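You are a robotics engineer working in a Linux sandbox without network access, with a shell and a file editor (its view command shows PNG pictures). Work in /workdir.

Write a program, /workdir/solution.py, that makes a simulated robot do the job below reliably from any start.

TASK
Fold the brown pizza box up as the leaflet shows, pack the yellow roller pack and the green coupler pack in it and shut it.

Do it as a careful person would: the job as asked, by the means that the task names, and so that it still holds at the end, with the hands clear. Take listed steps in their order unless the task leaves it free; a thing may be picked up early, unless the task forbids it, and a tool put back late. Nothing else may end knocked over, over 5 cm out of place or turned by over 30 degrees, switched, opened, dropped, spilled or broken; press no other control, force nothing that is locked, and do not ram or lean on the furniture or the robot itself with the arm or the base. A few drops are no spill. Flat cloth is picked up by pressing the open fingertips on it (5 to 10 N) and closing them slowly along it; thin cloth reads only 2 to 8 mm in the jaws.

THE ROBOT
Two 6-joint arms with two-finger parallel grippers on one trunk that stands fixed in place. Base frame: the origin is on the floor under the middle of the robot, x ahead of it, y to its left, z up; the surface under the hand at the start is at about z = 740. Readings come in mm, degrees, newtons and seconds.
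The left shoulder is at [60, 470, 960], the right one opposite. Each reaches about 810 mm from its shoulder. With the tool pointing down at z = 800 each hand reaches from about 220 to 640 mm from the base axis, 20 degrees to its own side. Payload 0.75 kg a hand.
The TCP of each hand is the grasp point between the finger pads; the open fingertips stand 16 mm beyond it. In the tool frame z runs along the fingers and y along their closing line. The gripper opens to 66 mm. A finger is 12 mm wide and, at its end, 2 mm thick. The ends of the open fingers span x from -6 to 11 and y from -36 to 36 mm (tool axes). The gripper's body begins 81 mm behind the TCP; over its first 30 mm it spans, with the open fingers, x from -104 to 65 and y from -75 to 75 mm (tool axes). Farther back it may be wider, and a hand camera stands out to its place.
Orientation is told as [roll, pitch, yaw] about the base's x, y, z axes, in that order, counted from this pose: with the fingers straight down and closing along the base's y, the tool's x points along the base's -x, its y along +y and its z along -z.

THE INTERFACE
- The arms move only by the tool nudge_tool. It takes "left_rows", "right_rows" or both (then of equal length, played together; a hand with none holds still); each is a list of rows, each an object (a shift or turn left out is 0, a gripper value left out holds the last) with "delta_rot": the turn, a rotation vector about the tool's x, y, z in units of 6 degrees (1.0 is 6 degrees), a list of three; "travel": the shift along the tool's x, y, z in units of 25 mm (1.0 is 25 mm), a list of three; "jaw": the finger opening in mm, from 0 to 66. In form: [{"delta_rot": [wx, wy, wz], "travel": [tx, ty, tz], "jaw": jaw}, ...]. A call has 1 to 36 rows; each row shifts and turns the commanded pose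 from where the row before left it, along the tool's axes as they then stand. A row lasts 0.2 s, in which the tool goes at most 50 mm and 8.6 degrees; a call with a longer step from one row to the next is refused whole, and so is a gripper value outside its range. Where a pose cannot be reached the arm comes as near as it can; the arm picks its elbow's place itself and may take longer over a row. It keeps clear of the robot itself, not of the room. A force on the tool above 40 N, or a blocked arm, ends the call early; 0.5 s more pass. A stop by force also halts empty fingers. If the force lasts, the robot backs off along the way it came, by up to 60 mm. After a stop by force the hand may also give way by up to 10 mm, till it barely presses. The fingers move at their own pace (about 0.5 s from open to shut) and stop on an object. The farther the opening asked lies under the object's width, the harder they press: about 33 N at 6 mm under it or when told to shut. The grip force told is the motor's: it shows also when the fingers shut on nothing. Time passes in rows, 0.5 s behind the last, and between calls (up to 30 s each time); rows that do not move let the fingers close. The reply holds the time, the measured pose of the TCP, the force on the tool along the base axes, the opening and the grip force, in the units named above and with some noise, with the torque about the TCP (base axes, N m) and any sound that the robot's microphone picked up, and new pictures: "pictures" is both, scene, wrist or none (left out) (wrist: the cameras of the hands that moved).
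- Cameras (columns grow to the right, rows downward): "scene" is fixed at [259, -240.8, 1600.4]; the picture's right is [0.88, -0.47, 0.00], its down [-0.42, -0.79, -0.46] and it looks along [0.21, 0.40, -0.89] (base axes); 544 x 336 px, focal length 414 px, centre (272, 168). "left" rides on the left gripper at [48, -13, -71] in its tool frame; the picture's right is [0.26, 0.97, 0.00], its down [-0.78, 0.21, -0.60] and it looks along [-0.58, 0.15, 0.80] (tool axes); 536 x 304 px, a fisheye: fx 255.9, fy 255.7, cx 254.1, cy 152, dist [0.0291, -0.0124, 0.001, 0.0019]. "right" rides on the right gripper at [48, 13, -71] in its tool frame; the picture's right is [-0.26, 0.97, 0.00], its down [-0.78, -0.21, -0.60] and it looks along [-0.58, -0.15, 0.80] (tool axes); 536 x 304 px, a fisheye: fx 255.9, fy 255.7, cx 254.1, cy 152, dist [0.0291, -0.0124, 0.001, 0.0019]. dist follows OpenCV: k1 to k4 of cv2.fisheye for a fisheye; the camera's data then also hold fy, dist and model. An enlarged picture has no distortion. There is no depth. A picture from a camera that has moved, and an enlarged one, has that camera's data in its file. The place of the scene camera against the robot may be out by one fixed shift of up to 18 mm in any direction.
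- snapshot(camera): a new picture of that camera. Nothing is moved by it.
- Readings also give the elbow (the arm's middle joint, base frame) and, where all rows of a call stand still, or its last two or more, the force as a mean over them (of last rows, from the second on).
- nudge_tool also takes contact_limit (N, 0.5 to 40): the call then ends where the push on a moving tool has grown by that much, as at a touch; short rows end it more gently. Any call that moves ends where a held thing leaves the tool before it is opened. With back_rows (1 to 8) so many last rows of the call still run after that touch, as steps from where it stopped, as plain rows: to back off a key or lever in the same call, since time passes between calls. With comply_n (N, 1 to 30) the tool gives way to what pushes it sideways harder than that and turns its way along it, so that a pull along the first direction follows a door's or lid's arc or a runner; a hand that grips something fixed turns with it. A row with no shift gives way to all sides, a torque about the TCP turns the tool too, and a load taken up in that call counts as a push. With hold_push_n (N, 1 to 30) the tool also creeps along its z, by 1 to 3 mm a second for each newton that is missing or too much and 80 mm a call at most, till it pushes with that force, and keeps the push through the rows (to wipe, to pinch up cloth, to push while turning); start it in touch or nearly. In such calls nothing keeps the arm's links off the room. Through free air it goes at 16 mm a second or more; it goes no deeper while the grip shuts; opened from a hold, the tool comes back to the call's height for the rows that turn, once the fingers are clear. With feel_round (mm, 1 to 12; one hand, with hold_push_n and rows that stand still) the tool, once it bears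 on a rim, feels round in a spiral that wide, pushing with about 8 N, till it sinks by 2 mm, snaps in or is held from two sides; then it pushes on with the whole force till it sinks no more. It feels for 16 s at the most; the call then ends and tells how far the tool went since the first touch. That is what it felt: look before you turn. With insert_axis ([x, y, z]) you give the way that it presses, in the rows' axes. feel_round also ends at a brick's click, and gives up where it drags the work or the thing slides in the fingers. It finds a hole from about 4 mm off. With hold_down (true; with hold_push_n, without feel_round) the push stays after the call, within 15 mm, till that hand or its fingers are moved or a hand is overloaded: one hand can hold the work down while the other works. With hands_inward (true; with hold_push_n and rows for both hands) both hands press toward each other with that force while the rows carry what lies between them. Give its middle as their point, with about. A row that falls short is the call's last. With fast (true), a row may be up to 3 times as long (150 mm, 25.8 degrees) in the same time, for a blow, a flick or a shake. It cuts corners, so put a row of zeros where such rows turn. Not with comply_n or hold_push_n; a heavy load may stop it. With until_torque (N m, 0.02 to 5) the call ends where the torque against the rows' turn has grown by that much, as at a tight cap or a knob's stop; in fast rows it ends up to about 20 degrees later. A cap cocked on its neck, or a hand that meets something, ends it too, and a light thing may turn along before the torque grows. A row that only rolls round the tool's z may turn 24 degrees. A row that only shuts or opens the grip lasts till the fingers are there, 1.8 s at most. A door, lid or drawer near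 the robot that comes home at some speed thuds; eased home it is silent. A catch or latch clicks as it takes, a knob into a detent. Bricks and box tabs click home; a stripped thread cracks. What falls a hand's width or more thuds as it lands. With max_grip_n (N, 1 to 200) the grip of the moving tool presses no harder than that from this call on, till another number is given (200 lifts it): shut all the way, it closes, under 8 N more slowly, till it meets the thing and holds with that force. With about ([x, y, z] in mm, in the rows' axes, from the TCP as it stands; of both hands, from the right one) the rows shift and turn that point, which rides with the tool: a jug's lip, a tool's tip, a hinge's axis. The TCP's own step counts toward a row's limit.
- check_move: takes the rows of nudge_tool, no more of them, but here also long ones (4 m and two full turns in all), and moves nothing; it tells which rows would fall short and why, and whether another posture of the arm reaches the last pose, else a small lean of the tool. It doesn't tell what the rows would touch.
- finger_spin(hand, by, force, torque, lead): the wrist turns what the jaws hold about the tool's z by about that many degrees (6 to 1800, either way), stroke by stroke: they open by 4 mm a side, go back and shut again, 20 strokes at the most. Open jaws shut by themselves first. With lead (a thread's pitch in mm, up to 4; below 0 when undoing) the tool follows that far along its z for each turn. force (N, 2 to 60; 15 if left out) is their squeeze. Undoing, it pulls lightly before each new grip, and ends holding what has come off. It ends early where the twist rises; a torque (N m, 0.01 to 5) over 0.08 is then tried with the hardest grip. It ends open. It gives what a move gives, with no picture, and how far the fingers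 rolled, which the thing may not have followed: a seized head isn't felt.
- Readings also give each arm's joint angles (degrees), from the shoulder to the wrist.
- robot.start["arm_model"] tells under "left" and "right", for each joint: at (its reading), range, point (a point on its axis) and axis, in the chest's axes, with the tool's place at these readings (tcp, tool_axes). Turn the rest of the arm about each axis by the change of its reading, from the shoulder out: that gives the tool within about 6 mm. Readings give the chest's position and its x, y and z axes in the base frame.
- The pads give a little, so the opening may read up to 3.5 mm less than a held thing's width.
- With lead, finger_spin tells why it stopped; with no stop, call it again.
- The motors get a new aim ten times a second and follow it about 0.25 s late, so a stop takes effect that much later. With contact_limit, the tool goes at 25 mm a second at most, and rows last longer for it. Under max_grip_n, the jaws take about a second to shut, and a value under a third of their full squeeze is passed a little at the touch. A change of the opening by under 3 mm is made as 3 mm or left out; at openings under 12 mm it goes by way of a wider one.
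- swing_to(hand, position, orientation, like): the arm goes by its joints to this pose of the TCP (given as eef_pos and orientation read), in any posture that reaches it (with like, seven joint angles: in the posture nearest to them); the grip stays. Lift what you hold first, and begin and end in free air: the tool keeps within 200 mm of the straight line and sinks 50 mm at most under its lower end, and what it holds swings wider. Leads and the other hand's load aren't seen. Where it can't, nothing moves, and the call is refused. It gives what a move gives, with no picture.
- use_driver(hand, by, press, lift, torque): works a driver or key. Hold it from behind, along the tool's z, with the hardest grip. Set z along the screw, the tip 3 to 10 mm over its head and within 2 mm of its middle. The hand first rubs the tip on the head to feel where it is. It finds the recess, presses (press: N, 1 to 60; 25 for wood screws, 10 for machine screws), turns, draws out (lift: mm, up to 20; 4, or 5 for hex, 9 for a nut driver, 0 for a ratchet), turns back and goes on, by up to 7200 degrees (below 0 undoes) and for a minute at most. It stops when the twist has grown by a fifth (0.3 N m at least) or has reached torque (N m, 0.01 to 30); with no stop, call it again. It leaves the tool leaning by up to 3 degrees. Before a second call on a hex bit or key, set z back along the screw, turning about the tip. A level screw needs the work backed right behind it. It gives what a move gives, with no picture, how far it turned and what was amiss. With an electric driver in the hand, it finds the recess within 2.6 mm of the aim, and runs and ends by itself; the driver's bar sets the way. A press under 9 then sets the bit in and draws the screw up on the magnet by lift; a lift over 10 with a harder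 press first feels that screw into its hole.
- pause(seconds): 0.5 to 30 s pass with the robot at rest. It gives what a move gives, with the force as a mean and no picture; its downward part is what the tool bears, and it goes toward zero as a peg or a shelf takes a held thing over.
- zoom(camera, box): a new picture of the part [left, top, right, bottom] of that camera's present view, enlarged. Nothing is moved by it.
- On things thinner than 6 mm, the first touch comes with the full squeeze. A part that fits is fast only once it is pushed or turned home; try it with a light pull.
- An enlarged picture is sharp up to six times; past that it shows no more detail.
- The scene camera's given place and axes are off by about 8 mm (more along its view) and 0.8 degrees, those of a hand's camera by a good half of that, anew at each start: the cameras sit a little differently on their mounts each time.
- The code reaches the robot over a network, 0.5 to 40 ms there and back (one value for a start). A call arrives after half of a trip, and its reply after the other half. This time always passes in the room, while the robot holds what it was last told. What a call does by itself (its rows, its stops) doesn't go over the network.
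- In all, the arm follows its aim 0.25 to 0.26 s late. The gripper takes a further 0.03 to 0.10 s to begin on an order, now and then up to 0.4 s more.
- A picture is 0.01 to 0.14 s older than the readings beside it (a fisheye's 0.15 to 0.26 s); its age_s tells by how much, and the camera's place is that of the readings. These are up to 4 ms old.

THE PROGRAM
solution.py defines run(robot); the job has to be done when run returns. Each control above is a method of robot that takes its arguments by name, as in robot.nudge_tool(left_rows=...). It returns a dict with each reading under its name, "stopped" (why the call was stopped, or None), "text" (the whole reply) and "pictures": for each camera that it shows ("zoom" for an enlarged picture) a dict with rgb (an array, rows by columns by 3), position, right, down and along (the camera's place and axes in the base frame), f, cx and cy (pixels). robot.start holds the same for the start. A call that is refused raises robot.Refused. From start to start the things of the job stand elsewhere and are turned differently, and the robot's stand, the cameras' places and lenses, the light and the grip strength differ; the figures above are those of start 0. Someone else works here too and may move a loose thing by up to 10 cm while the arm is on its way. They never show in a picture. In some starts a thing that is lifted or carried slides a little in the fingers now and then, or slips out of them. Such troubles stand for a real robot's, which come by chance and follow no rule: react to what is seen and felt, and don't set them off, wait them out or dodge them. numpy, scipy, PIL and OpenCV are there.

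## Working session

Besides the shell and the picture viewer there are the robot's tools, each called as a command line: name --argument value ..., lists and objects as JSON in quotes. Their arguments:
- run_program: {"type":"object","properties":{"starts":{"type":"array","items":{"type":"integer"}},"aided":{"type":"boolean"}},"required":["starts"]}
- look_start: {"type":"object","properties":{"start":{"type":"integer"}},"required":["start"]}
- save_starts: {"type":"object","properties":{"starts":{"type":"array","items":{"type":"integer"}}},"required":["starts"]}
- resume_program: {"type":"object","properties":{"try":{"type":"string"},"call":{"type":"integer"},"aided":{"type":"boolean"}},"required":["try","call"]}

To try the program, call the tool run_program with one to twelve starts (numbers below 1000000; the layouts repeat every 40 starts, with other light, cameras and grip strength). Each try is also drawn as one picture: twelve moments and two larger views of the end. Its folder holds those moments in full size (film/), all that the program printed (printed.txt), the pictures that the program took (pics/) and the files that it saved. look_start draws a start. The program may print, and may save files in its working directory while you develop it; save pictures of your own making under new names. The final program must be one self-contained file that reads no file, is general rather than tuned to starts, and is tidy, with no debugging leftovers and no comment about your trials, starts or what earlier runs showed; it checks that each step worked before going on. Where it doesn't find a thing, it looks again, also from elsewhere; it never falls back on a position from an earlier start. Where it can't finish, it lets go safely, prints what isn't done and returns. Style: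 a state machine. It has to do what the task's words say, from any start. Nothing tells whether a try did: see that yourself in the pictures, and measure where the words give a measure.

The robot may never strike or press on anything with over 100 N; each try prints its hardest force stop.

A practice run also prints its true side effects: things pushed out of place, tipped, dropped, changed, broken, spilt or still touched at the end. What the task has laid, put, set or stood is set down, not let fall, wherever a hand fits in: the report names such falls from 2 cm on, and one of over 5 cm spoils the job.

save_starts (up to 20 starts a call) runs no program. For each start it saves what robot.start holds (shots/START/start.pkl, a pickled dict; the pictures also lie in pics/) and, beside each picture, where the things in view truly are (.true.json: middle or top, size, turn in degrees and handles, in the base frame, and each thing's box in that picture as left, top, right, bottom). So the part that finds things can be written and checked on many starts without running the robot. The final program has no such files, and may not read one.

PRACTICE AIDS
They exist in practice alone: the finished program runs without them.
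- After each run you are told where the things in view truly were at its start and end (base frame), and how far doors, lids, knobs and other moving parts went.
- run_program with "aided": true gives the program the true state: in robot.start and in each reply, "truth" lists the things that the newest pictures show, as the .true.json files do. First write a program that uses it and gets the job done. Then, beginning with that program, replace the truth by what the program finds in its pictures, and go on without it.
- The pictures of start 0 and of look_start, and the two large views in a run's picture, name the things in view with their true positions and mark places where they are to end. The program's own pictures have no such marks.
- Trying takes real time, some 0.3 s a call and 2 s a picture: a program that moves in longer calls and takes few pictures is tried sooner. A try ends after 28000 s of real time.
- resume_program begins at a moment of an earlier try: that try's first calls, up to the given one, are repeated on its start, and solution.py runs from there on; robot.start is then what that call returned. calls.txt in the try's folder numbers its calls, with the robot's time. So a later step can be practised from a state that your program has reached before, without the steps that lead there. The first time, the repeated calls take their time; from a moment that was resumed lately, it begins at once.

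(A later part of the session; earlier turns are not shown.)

```bash
cd /workdir; cat src/f_moves.py
```

```text
# ---------------------------------------------------------------- the hand's shape

def faces(corners):
    return np.unique(ConvexHull(corners).equations.round(4), axis=0)


FINGER = np.vstack([block((-1.6, 10), (0, 2), (TIP_Z,)), block((-27, 27), (6.5, 30), (-59,)),
                    block((-27, 27), (8, 42), (-81,))])
BODY = [block((-28, 28), (-52, 52), (-81, -130)), block((-104, -28), (-24, 24), (-95, -135)),
        block((28, 65), (-30, 30), (-60, -100)), block((-40, 40), (-35, 35), (-130, -240))]
FINGER_FACES, BODY_FACES = faces(FINGER), [faces(part) for part in BODY]
BODY_POINTS = np.unique([(a + b) / 2 for part in BODY for a, b in product(part, part) if (a != b).sum() < 2], axis=0)


def outside(planes, points):
    """About how far points are from a convex solid."""
    return (points @ planes[:, :3].T + planes[:, 3]).max(axis=-1)


def from_fingers(points, gap):
    return outside(FINGER_FACES, np.stack([points[..., 0], abs(points[..., 1]) - gap / 2, points[..., 2]], axis=-1))


def from_body(points):
    return np.min([outside(planes, points) for planes in BODY_FACES], axis=0)


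def hand_points(gap):
    finger = np.vstack([FINGER, (FINGER[:4] + FINGER[4:8]) / 2]) + Y * gap / 2
    return np.vstack([BODY_POINTS, finger, finger * [1, -1, 1]])


def standing(point, attitude, y=0.0):
    """The tool pose in which the lower corner of tip(y) is at the height of a point, and its middle over it."""
    return tool_at(np.asarray(point) + Z * TIP_HALF * abs(attitude[2, 0]), attitude, y)


def touching(box, panel, spot, attitude, gap, y):
    """The tool pose in which the finger at y just touches a panel's outer face, with its end over a spot."""
    pose = box.local[panel]
    normal = -pose[:3, 2]
    across = abs(normal @ attitude[:3, 0]) * TIP_HALF + CARD / 2
    start = tool_at(apply(pose, spot) + across * normal, attitude, y)
    face = apply(invert(start) @ pose, FACES[panel] - Z * CARD / 2)
    backs = np.arange(0.0, 45, 1.5)
    points = face - backs[:, None, None] * (normal @ attitude[:3, :3])
    inside = (from_fingers(points, gap) < 0) & (points[..., 1] * y >= 0)
    back = backs[inside.any(axis=1)].max(initial=-1.0) + 1.0
    return shift(*back * normal) @ start, back


# ---------------------------------------------------------------- moves, in the box frame

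FRONT_CHAIN, BACK_CHAIN = ("front", "top", "inner"), ("back", "lid", "flap")


def springs_to(angle):
    """Where a crease stays after it has been held at an angle for a while."""
    return max(0.0, 0.63 * angle - 5.5)


def shapes(box, creases, stations, size):
    """The box at small steps along stations, each a row of angles for some creases."""
    rows = [np.array(stations[0], float)]
    for station in stations[1:]:
        start = rows[-1]
        count = int(np.ceil(abs(station - start).sum() / size))
        rows += [start + (station - start) * (k + 1) / count for k in range(count)]
    return [box.folded(dict(zip(creases, row))) for row in rows]


def rising(box, creases, stations, size):
    """The box at small steps from its present shape along stations, with no crease opened on the way."""
    present = [box[name] for name in creases]
    return shapes(box, creases, [present] + [np.maximum(present, station) for station in stations], size)


class Move:
    """One way for a hand to do something: keys of (tool pose, opening, shape of the box), the first in free air."""

    touches = ()        # the panels that the fingers may touch
    creases = ()        # the creases that the move is to fold
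    footing = ()        # points that have to be over the table
    pushes = None       # a point and a direction, where the move pushes the blank along the table
    brace = 0 * Z       # the force with which the holder has to meet it
    rocking = ()        # poses between the second key and the third
    later = ()          # moves that the same hand goes on with
    lowest = -99.0      # how low the hand has to keep clear of the room
    peak = -1           # the key at which the move turns back
    cost = 0.0

    def __init__(self, keys):
        self.keys = keys
        self.peak %= len(keys)

    @cached_property
    def checks(self):
        return self.keys[:2] + self.keys[self.peak:1:-max(1, self.peak // 6)][::-1]

    @cached_property
    def poses(self):
        poses = [pose for pose, _, _ in self.keys]
        return np.array(poses[:2] + list(self.rocking) + poses[2:6] + poses[6:-1:2] + poses[-1:])

    @cached_property
    def points(self):
        """Where the hand and the card that it moves get to."""
        start = self.keys[0][2].skeleton
        cards = [box.skeleton[np.linalg.norm(box.skeleton - start, axis=1) > 12] for _, _, box in self.checks]
        points = np.vstack([apply(pose, hand_points(gap)) for pose, gap, _ in self.checks] + cards)
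        return points[points[:, 2] > self.lowest]

    @cached_property
    def crowding(self):
        """A cost for coming near the table, or near card that is not to be touched."""
        least = min(apply(pose, BODY_POINTS)[:, 2].min() for pose, _, _ in self.checks) - 6
        for pose, gap, box in self.checks:
            raised = box.cloud[:, 2] > 6
            points = apply(invert(pose), box.cloud[raised])
            others = points[~np.isin(FACE_OWNER[raised], self.touches)]
            least = min(least, from_body(points).min(initial=99) - 2, from_fingers(others, gap).min(initial=99))
        return 2 * max(0.0, 13 - least) if least > 3 else np.inf

    def outcome(self, box):
        """The shape that a box is expected to keep after the move."""
        return box.folded({name: max(box[name], springs_to(self.keys[self.peak][2][name])) for name in self.creases})


class Prop(Move):
    """Both open fingertips pressed on the floor or on the finished front wall, to hold the blank or to slide it."""

    def __init__(self, box, spot, heading, lean):
        self.spot = np.array(spot, float)
        attitude = turn(Z, heading) @ turn(Y, lean) @ DOWN
        self.footing = [self.spot + s * attitude[:3, 1] * OPEN / 2 for s in (-1, 1)]
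        self.push, self.cost = 20.0, abs(lean) / 12
        super().__init__([(standing(self.spot + height * Z, attitude), OPEN, box) for height in (70, 1)])

    @classmethod
    def on_floor(cls, box):
        """Props on the floor, and at a higher cost on the flat panels next to it."""
        low = -(INNER_EDGE if max(abs(box[name]) for name in FRONT_CHAIN) < 3 else FRONT)
        high = FLAP if max(abs(box["back"]), abs(box["lid"])) < 3 else FRONT
        choices = product((-40, 0, 40), (-150, -108, -55, -25, 25, 55, 85, 120), range(0, 360, 30), (0, 18, -18, 32, -32))
        props = [cls(box, (x, y, CARD), heading, lean) for x, y, heading, lean in choices if low < y < high]
        for prop in props:
            prop.cost += max(0.0, min(abs(y) for _, y, _ in prop.footing) - FRONT + 20) / 3
        return [prop for prop in props if all(abs(x) < SIDE - 12 and low + 8 < y < high - 8 for x, y, _ in prop.footing)]

    @classmethod
    def on_wall(cls, box, roll, flip):
        prop = cls(box, (0, -78, 56.5), 90 * flip, -flip * roll)
        prop.touches, prop.push, prop.cost = (*FRONT_CHAIN, "far front ear", "near front ear"), 13.0, 2.0
        return prop

    @classmethod
    def all(cls, box):
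        return cls.on_floor(box) + [cls.on_wall(box, *choice) for choice in product((20, 30, 40, 50), (-1, 1))]


class Lift(Move):
    """The outer pad takes a lying panel by its edge and raises it, with the chain of panels that it ends.

    With one corner of the fingertip pressed against the edge, the finger rocks over onto its other corner.
    That lifts the edge by a few millimetres, enough for the second corner to turn in under it.
    """

    ROLL, YAW = -8.0, 10.0

    def __init__(self, chain, edge, depth, roll, way, along, rock, flip, keep=1.0):
        outward = PANELS[chain[-1]][1]
        axis = np.cross(outward, Z)
        self.flip, self.touches, self.creases = flip, chain, chain

        def attitude(lean, yaw, roll=self.ROLL):
            heading = np.arctan2(-outward[0], outward[1]) / RAD + 90 * (1 - flip)
            return turn(Z, yaw) @ turn(axis, roll) @ turn(outward, lean) @ turn(Z, heading) @ DOWN

        def under_edge(box):
            """The fingertip's place, the last panel's slope, the tool's roll and the way that the edge goes."""
            slope = sum(box[name] for name in chain)
            corner = apply(box.local[chain[-1]], edge * outward + along * abs(axis) - Z * CARD / 2)
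            rolled = np.interp(max(slope, 0.6 * corner[2]), (10, 35), (self.ROLL, roll))
            pad = max(slope, 85 + rolled)
            under = np.interp(slope, (0, 77), (4, depth)) if self.lying else max(depth, 14)
            point = corner - under * (cos(pad) * outward + sin(pad) * Z)
            point[2] = max(point[2], 0 if self.lying else 2)
            return point, slope, rolled, unit(np.cross(axis, corner - PANELS[chain[0]][2] * outward))

        self.lying = apply(way[0].local[chain[-1]], edge * outward)[2] < 13
        start, _, rolled, _ = under_edge(way[0])
        self.outward, self.pushes, self.brace = outward, (start, outward), 5 * outward
        yaw = self.YAW * np.sign(rock)
        if self.lying:
            start[2] = 0
            self.footing = [start - 2 * outward, start + 14 * outward]
            down = standing(start + 7 * outward, attitude(0, yaw), flip * OPEN / 2)
            self.rocking = [standing(start + height * Z, attitude(*turns), flip * OPEN / 2) for height, *turns in
                            ((0, 0, yaw), (0, rock / 2, yaw), (0, rock, yaw), (0, rock, -yaw / 2), (6, rock, -yaw / 2))]
        else:
            down = standing(start + 12 * outward, attitude(keep * rock, 0, rolled), flip * OPEN / 2)
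        keys = [(shift(*10 * outward + 60 * Z) @ down, OPEN, way[0]), (down, OPEN, way[0])]
        self.forces, self.onward = [0 * Z, 0 * Z], [Z, Z]
        for box in way:
            point, slope, rolled, onward = under_edge(box)
            if self.lying and point[2] < 7:
                continue
            gap = np.interp(slope, (25, 75), (OPEN, 30))
            early = np.interp(point[2], (10, 35), (1, 0)) if self.lying and slope < 90 else 0.0
            turned = attitude(rock * (keep + early * (1 - keep)), -early * yaw / 2, rolled)
            keys.append((standing(point, turned, flip * gap / 2), gap, box))
            needed = CREASE_MOMENT / (edge - PANELS[chain[0]][2]) * min(1.0, box[chain[0]] / 14)
            hugging = max(np.interp(point[2], (8, 20, 45), (9, 4, 0)) * (slope < 90), np.interp(slope, (20, 55), (5, 0)))
            self.forces.append(needed * onward + hugging * np.cross(axis, onward))
            self.onward.append(onward)
        super().__init__(keys)

    def outcome(self, box):
        """The ears of a side wall meet the flat card on the way, and are bent outward."""
        ears = [name for name in CREASES if PANELS[name][0] == self.creases[-1] and name.endswith("ear")]
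        return super().outcome(box).folded(dict.fromkeys(ears, -35))

    @classmethod
    def wall(cls, box, name, angle):
        way = rising(box, [name], [[angle]], 6)
        return [cls([name], SIDE + WALL, 12, -8, way, *choice) for choice in product((-55, -20, 20, 55), (-28, 28), (-1, 1))]

    @classmethod
    def front(cls, box):
        way = rising(box, FRONT_CHAIN, [(14, 12, 11), (30, 17, 13), (95, 17, 13)], 6)
        return [cls(FRONT_CHAIN, INNER_EDGE, 4, -25, way, *choice)
                for choice in product((-15, 15), (-28, 28), (-1, 1), (0, 0.4))]

    @classmethod
    def lid(cls, box):
        way = rising(box, BACK_CHAIN, [(8, 7, 1), (17, 14, 3), (90, 15, 3), (90, 35, 3)], 3)
        return [cls(BACK_CHAIN, FLAP + FLAP_LENGTH, 14, -20, way, *choice)
                for choice in product((-35, 0, 35), (-28, 28), (-1, 1), (0, 0.6))]


class Curl(Move):
    """The inner finger folds a panel over and down, till the jaws stand astride it and the wall that it hangs from."""

    def __init__(self, chain, along, depths, way, lean, flip, sink=0.0, roll=0.0):
        wall, panel = chain[0], chain[-1]
        self.touches, self.creases, self.flip = chain, chain, flip
        self.outward = outward = PANELS[wall][1]
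        axis = np.cross(outward, Z)
        upright = way[-1].local[wall] @ turn(axis, -90)
        upright[:3, 3] = 0
        heading = np.arctan2(-outward[0], outward[1]) / RAD + 90 * (1 - flip)
        self.attitude = lambda rolled: upright @ turn(axis, rolled) @ turn(outward, lean) @ turn(Z, heading) @ DOWN
        keys, self.forces, self.onward = [], [0 * Z] * 2, [Z] * 2
        for box in way:
            folded = sum(box[name] for name in chain[1:])
            depth = np.interp(folded, (100, 150), depths)
            attitude = self.attitude(np.interp(folded, (110, 150), (0, roll)))
            spot = (PANELS[panel][2] + depth) * outward + along * abs(axis)
            pose, _ = touching(box, panel, spot, attitude, OPEN, -flip * OPEN / 2)
            end = apply(pose, tip(-flip * OPEN / 2))
            span = apply(invert(way[-1].local[wall]), end)[2] + CARD / 2
            gap = min(OPEN, span + np.interp(folded, (20, 80, 105, 125), (200, 30, 10, 0)))
            keys.append((tool_at(end, attitude, -flip * gap / 2), gap, box))
            normal = box.local[panel][:3, 2]
            self.onward.append(unit(normal + np.interp(folded, (90, 120), (0, 5)) * attitude[:3, 2]))
            self.forces.append(np.interp(folded, (15, 40), (2.5, 4)) * normal)
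        for depth in steps(0, sink, 3)[1:] if sink else ():
            keys.append((shift(z=-depth) @ keys[len(way) - 1][0], gap, box))
            self.onward.append(attitude[:3, 2])
            self.forces.append(4 * attitude[:3, 2])
        beside = shift(*-12 * way[0].local[panel][:3, 2]) @ keys[0][0]
        super().__init__([(beside @ shift(z=-45), OPEN, way[0]), (beside, OPEN, way[0])] + keys)

    @classmethod
    def all(cls, box):
        way = rising(box, FRONT_CHAIN, [(90, 20, 5), (90, 95, 12), (90, 97, 55)], 10)
        return [cls(FRONT_CHAIN, 0, (40, 44), way, lean, flip, 7, 6) for lean, flip in product((0, -15, 15), (-1, 1))]

    def outcome(self, box):
        return box.folded({"front": 90, "top": 83, "inner": 98,
                           **{name: 90 for name in CREASES if name.endswith(("front ear", "wall"))}})


class Carry(Move):
    """The jaws grip a panel by its faces and take it along a way and back; they come turned as for the way's start."""

    def __init__(self, box, panel, spot, heading, flip, way, back, touches=(), gap=50.0):
        self.touches, self.creases, self.peak = (panel, *touches), (panel,), len(way) + 1
        inward = -apply(turn(Z, heading), X)
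        grasp = np.eye(4)
        grasp[:3, :3] = np.c_[np.cross(flip * Z, inward), flip * Z, inward]
        grasp = tool_at(spot, grasp)
        poses = [shape.local[panel] @ grasp for shape in way + back[1:]]
        first = shift(*apply(box.local[panel], spot) - apply(poses[0], tip())) @ poses[0]
        super().__init__([(first @ shift(z=-42), gap, box), (first, gap, box)]
                         + [(pose, 0.0, shape) for pose, shape in zip(poses, way + back[1:])])

    @classmethod
    def wall(cls, box, side):
        """Grips on a standing side wall, to take the whole box along."""
        s = dict(SIDES)[side]
        return [cls(box, side + " wall", np.array([s * (SIDE + 29), along, 0]), 90 - 90 * s + lean, flip, [box], [box], gap=40.0)
                for along, lean, flip in product((-30, 0, 30), (0, -18, 18, -34, 34), (-1, 1))]

    @classmethod
    def ear(cls, box, name, angle):
        side, end, _ = name.split()
        s, e, wall = dict(SIDES)[side], -1 if end == "front" else 1, side + " wall"
        start = box[name] + np.clip(-box[name], 0, 22)
        way = shapes(box, [wall, name], [(box[wall], start), (88, max(start, 40)), (88, angle)], 12)
        back = shapes(box, [wall, name], [(88, angle), (95, 105), (95, 95)], 12)
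        spot = np.array([s * (SIDE + 33), e * (EAR + 37), 0])
        return [cls(box, name, spot, 90 - 90 * s + lean, flip, way, back, (wall,), 54.0)
                for lean, flip in product((0, -15, 15, -30, 30), (-1, 1))]

    @classmethod
    def wing(cls, box, name, angle):
        s, moves = dict(SIDES)[name.split()[0]], []
        for more in (0, -15, 15):
            bent = (box["back"] + more, angle)
            way = shapes(box, ["back", name], [(box["back"], max(35, box[name])), bent], 12)
            back = shapes(box, ["back", name], [bent, (box["back"], springs_to(angle) + 3)], 12)
            moves += [cls(box, name, np.array([s * (WING + 30), 250, 0]), 90 - s * slant, flip, way, back, ("lid",), 60.0)
                      for slant, flip in product((20, 30, 40, 50, 60), (-1, 1))]
        return moves

    @classmethod
    def flap(cls, box, angle):
        moves = []
        for raised in (20, 35, 50):
            way = shapes(box, ["back", "flap"], [(box["back"], box["flap"]), (raised, angle)], 12)
            back = shapes(box, ["back", "flap"], [(raised, angle), (box["back"], springs_to(angle) + 7)], 12)
            moves += [cls(box, "flap", np.array([x, FLAP + 27, 0]), heading, flip, way, back, gap=44.0)
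                      for x, heading, flip in product((-30, 0, 30), (50, 70, 90, 110, 130), (-1, 1))]
        return moves


class Shut(Move):
    """One fingertip pushes the lid up from behind, and over; the other ends up behind the back wall, as a stop."""

    touches = creases = BACK_CHAIN
    brace, ROLL = 3 * Y, 32.0

    def __init__(self, way, flip):
        attitude = turn(X, -self.ROLL) @ turn(Z, 90 - 90 * flip) @ DOWN
        self.flip, self.at = flip, -flip * OPEN / 2
        keys, self.forces, self.onward = [], [0 * Z] * 2, [Z] * 2
        for box in way:
            slope = box.slope()
            depth, side = np.interp(slope, (45, 125, 155, 180), (22, 85, 94, 99)), turn(X, max(slope, 111 - self.ROLL))
            corner = apply(box.local["lid"], (0, FLAP, -CARD / 2))
            across = TIP_HALF * abs(side[:3, 2] @ attitude[:3, 0]) + 2 * max(0.0, -flip * side[:3, 2] @ attitude[:3, 1])
            keys.append((tool_at(corner - apply(side, (0, depth, across)), attitude, self.at), OPEN, box))
            self.onward.append(box.local["lid"][:3, 2])
            self.forces.append(CREASE_MOMENT / (FLAP - LID - depth) * self.onward[-1])
        beside = shift(y=14) @ keys[0][0]
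        super().__init__([(beside @ shift(z=-60), OPEN, way[0]), (beside, OPEN, way[0])] + keys)

    def leg(self, start, end):
        """A later part of the push, from one angle of the lid to another."""
        return Shut(shapes(self.keys[-1][2], ["lid"], [[start], [end]], 4), self.flip)

    @classmethod
    def all(cls, box):
        moves = [cls(rising(box, ["back", "lid"], [(55, 18), (90, 22), (90, 48)], 5), flip) for flip in (-1, 1)]
        for move in moves:
            move.later = [move.leg(48, 89)]
        return moves

    def outcome(self, box):
        return box.folded({"back": 89, "lid": 92, "flap": 87})


class Tuck(Move):
    """Both open fingertips push the hanging flap in under the lid, and go down with it."""

    touches = ("flap",)

    def __init__(self, way, roll, flip, depth=30):
        attitude = turn(X, roll) @ turn(Z, 90 * flip) @ DOWN
        spot = np.array([0, FLAP + depth, 0]) + attitude[0, 1] * X * OPEN / 2
        keys = [(touching(box, "flap", spot, attitude, OPEN, OPEN / 2)[0], OPEN, box) for box in way]
        beside = shift(y=-15) @ keys[0][0]
        super().__init__([(shift(y=-25) @ beside, OPEN, way[0]), (beside, OPEN, way[0])] + keys)

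    @classmethod
    def holds(cls, box):
        """Props on the front wall, each with the tuck that goes on from it."""
        over = box.folded({"back": 90, "near wing": 90, "far wing": 90})
        way, props = shapes(over, ["lid", "flap"], [(67, box["flap"] - 3), (67, 110), (71, 108), (75, 105)], 7), []
        for choice in product((35, 45), (-1, 1)):
            props.append(Prop.on_wall(box, *choice))
            props[-1].later = [cls(way, *choice)]
        return props


class Squeeze(Move):
    """One fingertip takes the lid down and pins it on the table; the other, closing, presses a standing wing flat."""

    INSET, DEPTH = 41.0, 20.0

    def __init__(self, wing, down, over, along, lean, flip):
        outward = PANELS[wing][1]
        self.touches, self.creases, self.flip, self.pinned = (wing, "lid"), (wing,), flip, len(down) + 1
        heading = np.arctan2(-outward[0], outward[1]) / RAD + 90 * (1 - flip)
        pin = (WING - self.INSET) * outward + (0, along, CARD / 2)

        def key(box, roll, gap, away=0.0):
            attitude = turn(np.cross(outward, Z), roll) @ turn(outward, lean) @ turn(Z, heading) @ DOWN
            normal = box.local["lid"][:3, 2]
            point = apply(box.local["lid"], pin + away * outward / 3) + normal * away
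            return tool_at(point + normal * TIP_HALF * abs(normal @ attitude[:3, 0]), attitude, -flip * gap / 2), gap, box

        keys = [key(box, np.interp(box.slope(), (0, 25), (8, 0)), OPEN) for box in down]
        for box in over:
            edge, face = (apply(box.local[wing], (WING + WING_WIDTH - depth) * outward + (0, along, -CARD / 2))
                          - apply(box.local["lid"], pin) for depth in (0, self.DEPTH))
            gap = np.sqrt(max(1.0, edge @ edge - self.DEPTH ** 2))
            roll = (np.arctan2(edge[2], edge @ outward) - np.arctan2(self.DEPTH, gap)) / RAD
            if box[wing] > 90 + roll:
                gap, roll = np.linalg.norm(face), np.arctan2(face[2], face @ outward) / RAD
            if gap < OPEN:
                keys.append(key(box, roll, gap))
        near = key(down[0], 0, OPEN, 14)
        super().__init__([(shift(z=65) @ shift(y=-20) @ near[0], OPEN, down[0]), near] + keys)

    @classmethod
    def all(cls, box, name, angle):
        down = shapes(box, ["back", "lid"], [(box["back"], box["lid"]), (0, max(0, box["lid"] - 10)), (0, 0)], 5)
        over = shapes(down[-1], [name], [[70], [angle]], 7)
        return [cls(name, down, over, *choice) for choice in product((215, 240), (0, -15, 15), (-1, 1))]

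    def outcome(self, box):
        return super().outcome(box).folded({"back": 0, "lid": 6})


class Fetch(Move):
    """The jaws come down on the long sides of a pack, given in the box frame, or set it down there."""

    lowest = 32.0

    def __init__(self, box, frame, gap, lean, flip):
        self.frame, self.choice = frame, (lean, flip)
        self.grasp = standing(3 * Z, turn(Y, lean) @ turn(Z, 90 - 90 * flip) @ DOWN)
        self.cost = abs(lean) / 6
        super().__init__([(shift(z=height) @ frame @ self.grasp, gap, box) for height in (80, 0, 35)])

    @classmethod
    def pick(cls, box, pack, lean, flip):
        frame = invert(box.frame()) @ pack.frame()
        return cls(box, frame, pack.width + 10 if abs(frame[:2, 3]).max() < SIDE else OPEN, lean, flip)

    @classmethod
    def puts(cls, box, pack, lean, flip):
        moves = []
        for yaw in (-90, 90):
            moves.append(cls(box, frame_at(*Pack.BERTHS[pack.name], yaw, CARD), pack.width + 8, lean, flip))
            moves[-1].cost += abs((box["yaw"] + yaw - pack.place[2] + 180) % 360 - 180) / 6
        return moves
```

```bash
cd /workdir; cat src/i_hands.py src/j_job.py; cat build.py ed.py
```

```text
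# ---------------------------------------------------------------- doing

class Hands:
    """The two hands at work on the box, and what is known of the box."""

    def __init__(self, robot):
        self.link = Link(robot)
        self.arms = self.link.arms
        self.sight = Sight(self.link, self.arms)
        self.planner = self.box = None

    # ------------------------------------------------------------ looking

    def look(self, outcome=None, creases=(), reach=110):
        """Bring the box's place up to date, and some creases, which are either as they were or as in an outcome."""
        guesses = [self.box] if outcome is None else [outcome, self.box]
        points = np.vstack([outline for box in guesses for outline in box.outlines()])
        cameras = ["scene"] + [arm.name for arm in self.arms if arm.resting()]
        views = [self.sight.close_up(name, points, 10) for name in cameras]
        if reach:
            guesses += [find_box(views, box, reach, 20)[0] for box in guesses]
        before = self.box
        self.box, fitting = track(guesses, {"x": 3.0, "y": 3.0, "yaw": 1.5, **dict.fromkeys(creases, 9.0)}, views)
        note("look", self, views, fitting, before, outcome, creases, reach)

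    # ------------------------------------------------------------ coming and going

    def way(self, move):
        return [(self.box.frame() @ pose, gap) for pose, gap, _ in move.keys]

    def toward(self, direction):
        """A direction of the box frame in the base frame."""
        return np.asarray(direction, float) @ self.box.frame()[:3, :3].T

    def travel(self, arm, pose, gap=OPEN):
        arm.travel(self.planner.route(arm, self.box, pose, gap), gap)

    def hover(self, arm, move):
        """Take a hand to a move's first key; tells whether the box is still where it was."""
        before = self.box
        self.travel(arm, *self.way(move)[0])
        self.look()
        if self.box.distance(before) < 12:
            return True
        self.park(arm)
        self.look()
        return False

    def come(self, arm, move):
        """Take a hand to a move's second key."""
        self.travel(arm, *self.way(move)[0])
        self.play(arm, move, 1, 1, mm=14)
        arm.settle(2.0)

    def park(self, arm):
        if not arm.resting():
            self.travel(arm, arm.rest)
        arm.anchor(arm.command if arm.known else arm.rest)

    def withdraw(self, arm):
        """Let go of whatever a hand holds or presses on, draw it back along its fingers and park it."""
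        if arm.resting():
            return None if arm.known else self.park(arm)
        if arm.jaw < 1 and arm.gap() > 35:
            with suppress(Failure):
                arm.move(shift(z=TABLE + 6 - apply(arm.goal(), tip())[2]) @ arm.goal(), mm=5, contact_limit=10)
        with suppress(Failure):
            arm.move(arm.goal(), max_grip_n=200)
            if arm.jaw < 30:
                arm.grip(max(34, arm.gap() + 9))
        with suppress(Failure):
            start = shift(z=10) @ arm.goal()
            backs = [start @ shift(z=-back) for back in (0, 20, 40, 60)]
            arm.move([pose for pose in backs if np.isfinite(arm.inverse(pose)).all()], mm=15)
        self.park(arm)

    def nudge(self, arm, by):
        """Stop pushing, and move a hand by a step of the box frame."""
        arm.move(arm.goal())
        arm.move(shift(*self.toward(by)) @ arm.goal())

    def play(self, arm, move, first, last, push=(0, 0, 0), **options):
        """Go through a move's keys from one to another, with one push or one for each key of the move."""
        way, push = self.way(move), np.broadcast_to(push, (len(move.keys), 3))
        numbers = np.linspace(first, last, abs(last - first) + 1).round().astype(int)
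        arm.move([way[k] for k in numbers], push=push[numbers], **options)
        note("play", self, arm, move, last)

    def insist(self, arm, move, most, at, stride=4, dwell=5, **options):
        """Go through a move's keys and dwell at the last, pushing as much more as it takes to keep up with them."""
        way, more = self.way(move), 0.0
        last = len(way) - 1
        for start in [*range(2, last + 1, stride)] + [last] * dwell:
            part = range(start, min(last + 1, start + stride))
            pushes = [self.toward(move.forces[k] + more * move.onward[k]) for k in part]
            arm.move([way[k] for k in part], push=pushes, at=at, rest=2 * (start == last), **options)
            note("insist", self, arm, move, part[-1], more)
            onward = self.toward(move.onward[part[-1]])
            more = np.clip(more + 0.7 * (arm.lag(at) @ onward) / (onward @ arm.softness(at) @ onward), -3, most)

    # ------------------------------------------------------------ holding and moving the box

    def press(self, arm, prop, push, against=(0, 0, 0)):
        """Put a hovering hand's fingertips down, and brace them against a push on the box."""
        pose, _ = self.way(prop)[1]
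        level = arm.touch_down(pose, 8)
        arm.move([level @ pose] * 3, push=self.toward(np.outer((0, 0, 1), against)) - push * Z)
        note("pressed", self, arm, level[2, 3])
        return level

    def clasp(self, arm, move):
        """Shut the jaws on the panel that they stand astride."""
        arm.move((self.way(move)[2][0], 10.0), mm=4, rest=1)
        arm.grip(0, rows=4)
        note("gripped", self, arm)
        if not 0.8 < arm.gap() < 8:
            raise Failure(f"the jaws missed the {move.touches[0]}")

    def relocate(self, place):
        """Take the box toward a place: by a side wall if one stands, else by sliding it under the fingertips."""
        arm, move, places = self.planner.shifting(self.box, place)
        note("shift", self, arm, move, places)
        if not self.hover(arm, move):
            return
        way = [frame @ move.keys[-1][0] for frame in frames_of([self.box.place, *places[1:]])]
        if isinstance(move, Prop):
            level, run = self.press(arm, move, 15), (way[-1] - way[0])[:3, 3]
            arm.move(list(level @ way), mm=8, degrees=2.5, push=15 * (0.5 * run / max(10, np.linalg.norm(run)) - Z), rest=1)
        else:
            self.play(arm, move, 1, 1, mm=14)
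            arm.settle(2.0)
            self.clasp(arm, move)
            arm.move([shift(z=2) @ pose for pose in way] + way[-1:], mm=10, degrees=3, rest=1)
            arm.settle(2.0)
        note("shifted", self, arm)
        self.box = self.box.placed(*places[-1])
        self.withdraw(arm)
        self.look()

    def arrange(self, works, holds, arms=None):
        """Get the box to where one of some moves can be done, with the holder over it: the arm, move and hold."""
        for patience in range(0, 64, 8):
            place, arm, work, hold = self.planner.plan(self.box, works, holds, patience, arms)
            if place is not None:
                self.relocate(place)
            elif hold is None or self.hover(self.planner.other(arm), hold):
                return arm, work, hold
        raise Failure("the box does not get to where the hands reach it")

    def step(self, works, holds, act, creases=()):
        """Do one of some moves while the other hand holds the box, and look at what came of it."""
        arm, work, hold = self.arrange(works, holds)
        holder = self.planner.other(arm)
        try:
            self.press(holder, hold, hold.push, work.brace * min(1.0, hold.push / 20))
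            self.look(reach=0)
            act(arm, work, *hold.later)
        finally:
            self.withdraw(arm)
            self.withdraw(holder)
            outcome = work.outcome(self.box)
            self.look(outcome, [name for name in CREASES if name in (*work.creases, *creases) or outcome[name] != self.box[name]])

    # ------------------------------------------------------------ folding

    def catch(self, arm, move):
        """Put the fingertip on the table, push it against the edge and rock it in under."""
        at, inward = move.flip * OPEN / 2, self.toward(-move.outward)
        self.travel(arm, *self.way(move)[0])
        level = arm.touch_down(self.way(move)[1][0], 6, at)
        note("down", self, arm, level[2, 3])
        rocking = list(level @ self.box.frame() @ move.rocking)
        arm.move(rocking[0], mm=2, push=9 * inward - 5 * Z, at=at, rest=1)
        arm.move(rocking[1:3], degrees=2.5, push=11 * inward - 4 * Z, at=at)
        note("rock", self, arm)
        given = np.clip(-arm.lag(at) @ inward, -2, 7) * inward
        self.box = self.box.placed(*self.box.place + given)
        arm.move(shift(*given) @ rocking[3], degrees=2.5, push=11 * inward - 3 * Z, at=at)
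        arm.move(shift(*given) @ rocking[4], mm=1.5, push=9 * inward, at=at)
        note("up", self, arm)

    def lift(self, arm, move):
        """Raise a panel from below, hold it beyond its place, and follow it back as it springs."""
        (self.catch if move.lying else self.come)(arm, move)
        self.insist(arm, move, 9, move.flip * OPEN / 2, mm=6)
        rest = sum(move.outcome(self.box)[name] for name in move.creases) - 5
        angles = [sum(box[name] for name in move.creases) for _, _, box in move.keys]
        key = max([2] + [k for k, angle in enumerate(angles) if angle < rest])
        self.play(arm, move, len(angles) - 1, key, mm=12, degrees=6)
        along = self.toward(move.outcome(self.box).local[move.creases[-1]][:3, :3] @ move.outward)
        arm.move(shift(*45 * along) @ arm.goal(), mm=12)

    def carry(self, arm, move):
        """Grip a panel, hold it beyond its place and bring it back."""
        self.come(arm, move)
        self.clasp(arm, move)
        self.play(arm, move, 2, move.peak, mm=12, degrees=6)
        self.link.call("pause", seconds=4)
        note("dwelt", self, arm)
        self.play(arm, move, move.peak + 1, len(move.keys) - 1, mm=12, degrees=6)

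    def curl(self, arm, move):
        """Roll the inner wall over the ears, shut the jaws on the double wall and draw its tabs down into the floor."""
        def astride(gap, roll, depth=0.0):
            return self.box.frame() @ tool_at(outer - depth * Z, move.attitude(roll), move.flip * gap / 2)

        clicks, (pose, width, _) = self.link.clicks, move.keys[-1]
        outer = np.r_[apply(pose, tip(move.flip * width / 2))[:2], 10.0]
        self.come(arm, move)
        self.insist(arm, move, 12, -move.flip * OPEN / 4, stride=2, dwell=2, mm=7)
        for gap, roll, jaw in ((27, 6, 23), (23, 3, 17), (18, 0, 12), (13, -3, 5), (9.7, -3, 0), (9.7, 0, 0)):
            arm.move((astride(gap, roll), jaw), rest=1)
            note("closing", self, arm)
        arm.grip(0, rows=5, max_grip_n=7)
        for depth, push in ((2, 5), (4, 10), (5, 15)):
            arm.move(astride(9.7, 0, depth), push=-push * Z, rest=1)
            note("drag", self, arm)
        arm.move(arm.goal(), rest=2, max_grip_n=200)
        arm.grip(30)
        if self.link.clicks == clicks:
            self.play(arm, move, len(move.keys) - 1, len(move.keys) // 2)

    def squeeze(self, arm, move):
        """Pin the lid on the table and press a wing down onto it for a while."""
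        last, at = len(move.keys) - 1, -move.flip * OPEN / 3
        self.come(arm, move)
        self.play(arm, move, 2, move.pinned, push=-2 * Z, at=at, mm=12)
        self.play(arm, move, move.pinned, move.pinned, push=-12 * Z, at=at, rest=2)
        self.play(arm, move, move.pinned + 1, last, push=-15 * Z, at=at, rest=2, degrees=3)
        self.link.call("pause", seconds=4)
        note("dwelt", self, arm)
        self.play(arm, move, last, move.pinned, push=-12 * Z, at=at, degrees=6)
        self.play(arm, move, move.pinned, 1, mm=14)

    def shut(self, arm, move, tuck):
        """One hand pushes the lid over and home; the holder lets go half way, and steers the flap in."""
        def push(start, end, most, dwell):
            self.insist(arm, move.leg(start, end), most, move.at, stride=2, dwell=dwell, mm=5)

        tucker, last, inward = self.planner.other(arm), len(tuck.keys) - 1, self.toward(4 * Y)
        self.come(arm, move)
        self.insist(arm, move, 3, move.at, dwell=1, mm=8)
        self.nudge(tucker, (0, -25, 12))
        self.play(tucker, tuck, 0, 0, mm=14)
        tucker.settle(1.5)
        push(48, 67, 3, 1)
        self.play(tucker, tuck, 1, last - 2, push=np.outer(np.linspace(0, 1, last + 1), inward), mm=5, rest=1)
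        for key, start in ((last - 1, 67), (last, 71)):
            self.play(tucker, tuck, key, key, push=inward, mm=5)
            push(start, start + 4, 4, 0)
        push(75, 79, 4, 1)
        self.nudge(tucker, (0, -45, 15))
        push(79, 89, 9, 3)
        self.nudge(arm, (0, 6, 4))

    # ------------------------------------------------------------ packing

    def pack_view(self, name, arm=None):
        view = self.sight.from_hand(arm) if arm else self.sight.overview()
        view.pick_out(name, self.sight.greys[arm.name if arm else "scene"])
        return view

    def search(self, name):
        """A pack's rough place: from the cameras at rest, else from over the table."""
        views = [self.pack_view(name, arm) for arm in (None, *self.arms)]
        lookouts = [(arm, pose) for arm in self.arms[::-1] for pose in self.sight.lookouts(arm)]
        while True:
            pack, score = find_pack(views, name, np.array([400.0, -60.0]), 370)
            note("search", self, pack, score, views)
            if score > 0.75:
                return pack
            if not lookouts:
                raise Failure(f"the {name} is nowhere to be seen")
            arm, pose = lookouts.pop(0)
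            self.travel(arm, pose)
            views.append(self.pack_view(name, arm))
            self.park(arm)

    def inspect(self, arm, pack):
        """A pack's place as the hand over it sees it."""
        views = [self.pack_view(pack.name, arm)]
        seen, share = fit_pack(find_pack(views, pack.name, pack.place[:2], 120)[0], views)
        seen.place[2] -= 180 * round((seen.place[2] - pack.place[2]) / 180)
        note("inspect", self, seen, share, views)
        if share < 0.2:
            raise Failure(f"the {pack.name} is not under the hand")
        return seen

    def pick(self, arm, pack, choice):
        """Come down over a pack, looking again at each stop, and grip it lightly; returns its place."""
        key = 0
        for _ in range(6):
            move = Fetch.pick(self.box, pack, *choice)
            if not np.isfinite(self.planner.rate_move(arm, move, frames_of([self.box.place]))):
                raise Failure(f"the {pack.name} has to be taken another way")
            if key == 0:
                self.travel(arm, *self.way(move)[0])
            else:
                self.play(arm, move, 2, 2, mm=14, rest=1)
                arm.settle(1.5)
            if key == 1:
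                break
            before, pack = pack, self.inspect(arm, pack)
            key = 0 if np.linalg.norm((pack.place - before.place)[:3]) > 30 else 1 if key else 2
        else:
            raise Failure(f"the {pack.name} does not lie still")
        self.play(arm, move, 1, 1, mm=8, rest=1)
        arm.grip(0, rows=7, max_grip_n=10)
        note("gripped", self, arm)
        if abs(arm.gap() - pack.width) > 7:
            raise Failure(f"the jaws missed the {pack.name}")
        return pack

    def put(self, arm, pack, move):
        """Carry a gripped pack low over what lies between, and set it down in the box; returns its place."""
        end = self.box.frame() @ move.frame
        target = np.array([*end[:2, 3], np.arctan2(end[1, 0], end[0, 0]) / RAD, end[2, 3]])
        target[2] -= 360 * round((target[2] - pack.place[2]) / 360)
        card, way = apply(self.box.frame(), self.box.cloud), []
        for share in steps(0, 1, 20 / max(20, np.linalg.norm((target - pack.place)[:3]))):
            x, y, yaw, _ = pack.place + share * (target - pack.place)
            below = card[np.hypot(card[:, 0] - x, card[:, 1] - y) < 72, 2].max(initial=TABLE + 26)
            way.append(frame_at(x, y, yaw, max(below, TABLE + 26) + 12) @ move.grasp)
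        arm.move(way + [shift(z=24) @ end @ move.grasp], mm=14, rest=1)
        arm.settle(1.5)
        arm.move(shift(z=-1) @ end @ move.grasp, mm=5, rest=2)
        note("set", self, arm)
        arm.grip(move.keys[0][1], max_grip_n=200)
        self.play(arm, move, 0, 0, mm=12)
        arm.grip(OPEN)
        return self.inspect(arm, Pack(pack.name, target))


# ---------------------------------------------------------------- the job

def note(*words):
    pass


class Job(Hands):
    """The state machine: each state does one step of the leaflet, and what is seen after it picks the next state."""

    TRIES = 5
    STAGES = ("finding the blank", "raising the side walls and their ears", "rolling the front wall over",
              "folding the lid's wings and flap", "packing the packs", "shutting the lid")

    def __init__(self, robot):
        super().__init__(robot)
        self.packed, self.tries = [], Counter()

    def next_state(self):
        """The stage that the job is in, and the state to go to with what it works on; None when all is done."""
        def short(kind, least):
            return [name for name in CREASES if name.endswith(kind) and box[name] < least]

        box = self.box
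        if self.planner is None:
            return 0, self.prepare
        if box["inner"] < 80:
            if short("wall", 83):
                return 1, self.raise_wall, *short("wall", 83)
            if short("ear", 70):
                return 1, self.fold_ear, *short("ear", 70)
            return 2, self.raise_front if box["front"] < 40 else self.curl_front
        if box.slope() > 170:
            return None
        if short("wing", 85) and not short("wing", 52):
            return 3, self.press_wing, *short("wing", 85)
        if box.slope() < 40:
            return 3, self.raise_lid
        if short("wing", 52):
            return 3, self.bend_wing, *short("wing", 52)
        if box["flap"] < 50:
            return 3, self.bend_flap
        for name in Pack.SIZES:
            if name not in self.packed:
                return 4, self.stow, name
        return 5, self.shut_lid

    def run(self):
        while (state := self.next_state()) is not None:
            stage, action, *names = state
            self.tries[state] += 1
            if self.tries[state] > self.TRIES:
                print("Not done:", ", ".join(self.STAGES[stage:]))
                return
            note("state", self, state)
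            try:
                action(*names)
            except Failure as trouble:
                print(f"While {self.STAGES[stage]}: {trouble}")
                note("trouble", self, trouble)
                self.recover()
        print("The box is folded, packed and shut.")

    def recover(self):
        """Bring both hands to rest, and see where the box is."""
        if self.planner is not None:
            for arm in self.arms:
                with suppress(Failure):
                    self.withdraw(arm)
            self.look()

    # ------------------------------------------------------------ the states

    def find_blank(self):
        """The flat blank's rough place: from the scene camera, else from the hands."""
        anywhere = Box().placed(380, 110, 0)
        box, score = find_box([self.sight.overview()], anywhere, 250, 46)
        if score < 0.3:
            box, score = find_box([self.sight.from_hand(arm) for arm in self.arms], anywhere, 250, 46)
        if score < 0.3:
            raise Failure("the blank is nowhere to be seen")
        return box

    def prepare(self):
        """Find the blank, calibrate the arms and cameras on it, and map the table around it."""
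        for arm in self.arms:
            arm.go(arm.rest, 270)
            arm.anchor(arm.rest)
        rough = self.find_blank()
        shots = {arm.name: self.sight.survey(arm, rough) for arm in self.arms}
        if self.find_blank().distance(rough) > 14:
            raise Failure("the blank was moved while the hands looked at it")
        self.box, agreeing = self.sight.calibrate(rough, shots)
        fitting = [self.sight.align(name, self.box) for name in self.sight.lenses]
        note("prepared", self, agreeing, fitting, shots)
        if agreeing < 6 or min(fitting) < 30:
            raise Failure("the pictures of the blank do not agree")
        self.planner = Planner(self.arms, Room(self.box, [view for arm in self.arms for _, view in shots[arm.name]]))

    def raise_wall(self, *names):
        works = [move for name in names for move in Lift.wall(self.box, name, 156 if self.box[name] < 60 else 164)]
        self.step(works, Prop.on_floor(self.box), self.lift)

    def fold_ear(self, *names):
        works = [move for name in names for move in Carry.ear(self.box, name, 148 if self.box[name] < 50 else 155)]
        self.step(works, Prop.on_floor(self.box), self.carry)

    def raise_front(self):
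        self.step(Lift.front(self.box), Prop.on_floor(self.box), self.lift)

    def curl_front(self):
        self.step(Curl.all(self.box), Prop.on_floor(self.box), self.curl)

    def raise_lid(self):
        self.step(Lift.lid(self.box), Prop.all(self.box), self.lift)

    def bend_wing(self, *names):
        works = [move for name in names for move in Carry.wing(self.box, name, 125)]
        self.step(works, Prop.all(self.box), self.carry, ("back", "lid"))

    def press_wing(self, *names):
        works = [move for name in names for move in Squeeze.all(self.box, name, 161 if self.box[name] < 78 else 167)]
        self.step(works, Prop.all(self.box), self.squeeze, ("back", "lid"))

    def bend_flap(self):
        self.step(Carry.flap(self.box, 115), Prop.all(self.box), self.carry, ("back", "lid"))

    def stow(self, name):
        """Find a pack, take it and set it down in the box."""
        pack = self.search(name)
        arm, puts = self.planner.fetching(self.box, pack)
        _, put, _ = self.arrange(puts, [], [arm])
        pack = self.pick(arm, pack, put.choice)
        self.look()
        pack = self.put(arm, pack, put)
        self.withdraw(arm)
        self.look()
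        if pack.lies_in(self.box):
            self.packed.append(name)

    def shut_lid(self):
        self.step(Shut.all(self.box), Tuck.holds(self.box), self.shut)


def run(robot):
    Job(robot).run()
import glob
def source(skip=()):
    return ''.join(open(f).read() for f in sorted(glob.glob('/workdir/src/[a-y]_*.py')))
if __name__=='__main__':
    open('/workdir/main.py','w').write(source())
def edit(p,pairs):
    p='/workdir/'+p; s=open(p).read()
    for a,b in pairs:
        assert s.count(a)==1,(p,a,s.count(a))
        s=s.replace(a,b)
    open(p,'w').write(s)
def cut(p,a,b,new):
    p='/workdir/'+p; s=open(p).read(); i=s.index(a); j=s.index(b,i) if b else len(s)
    open(p,'w').write(s[:i]+new+s[j:])
```

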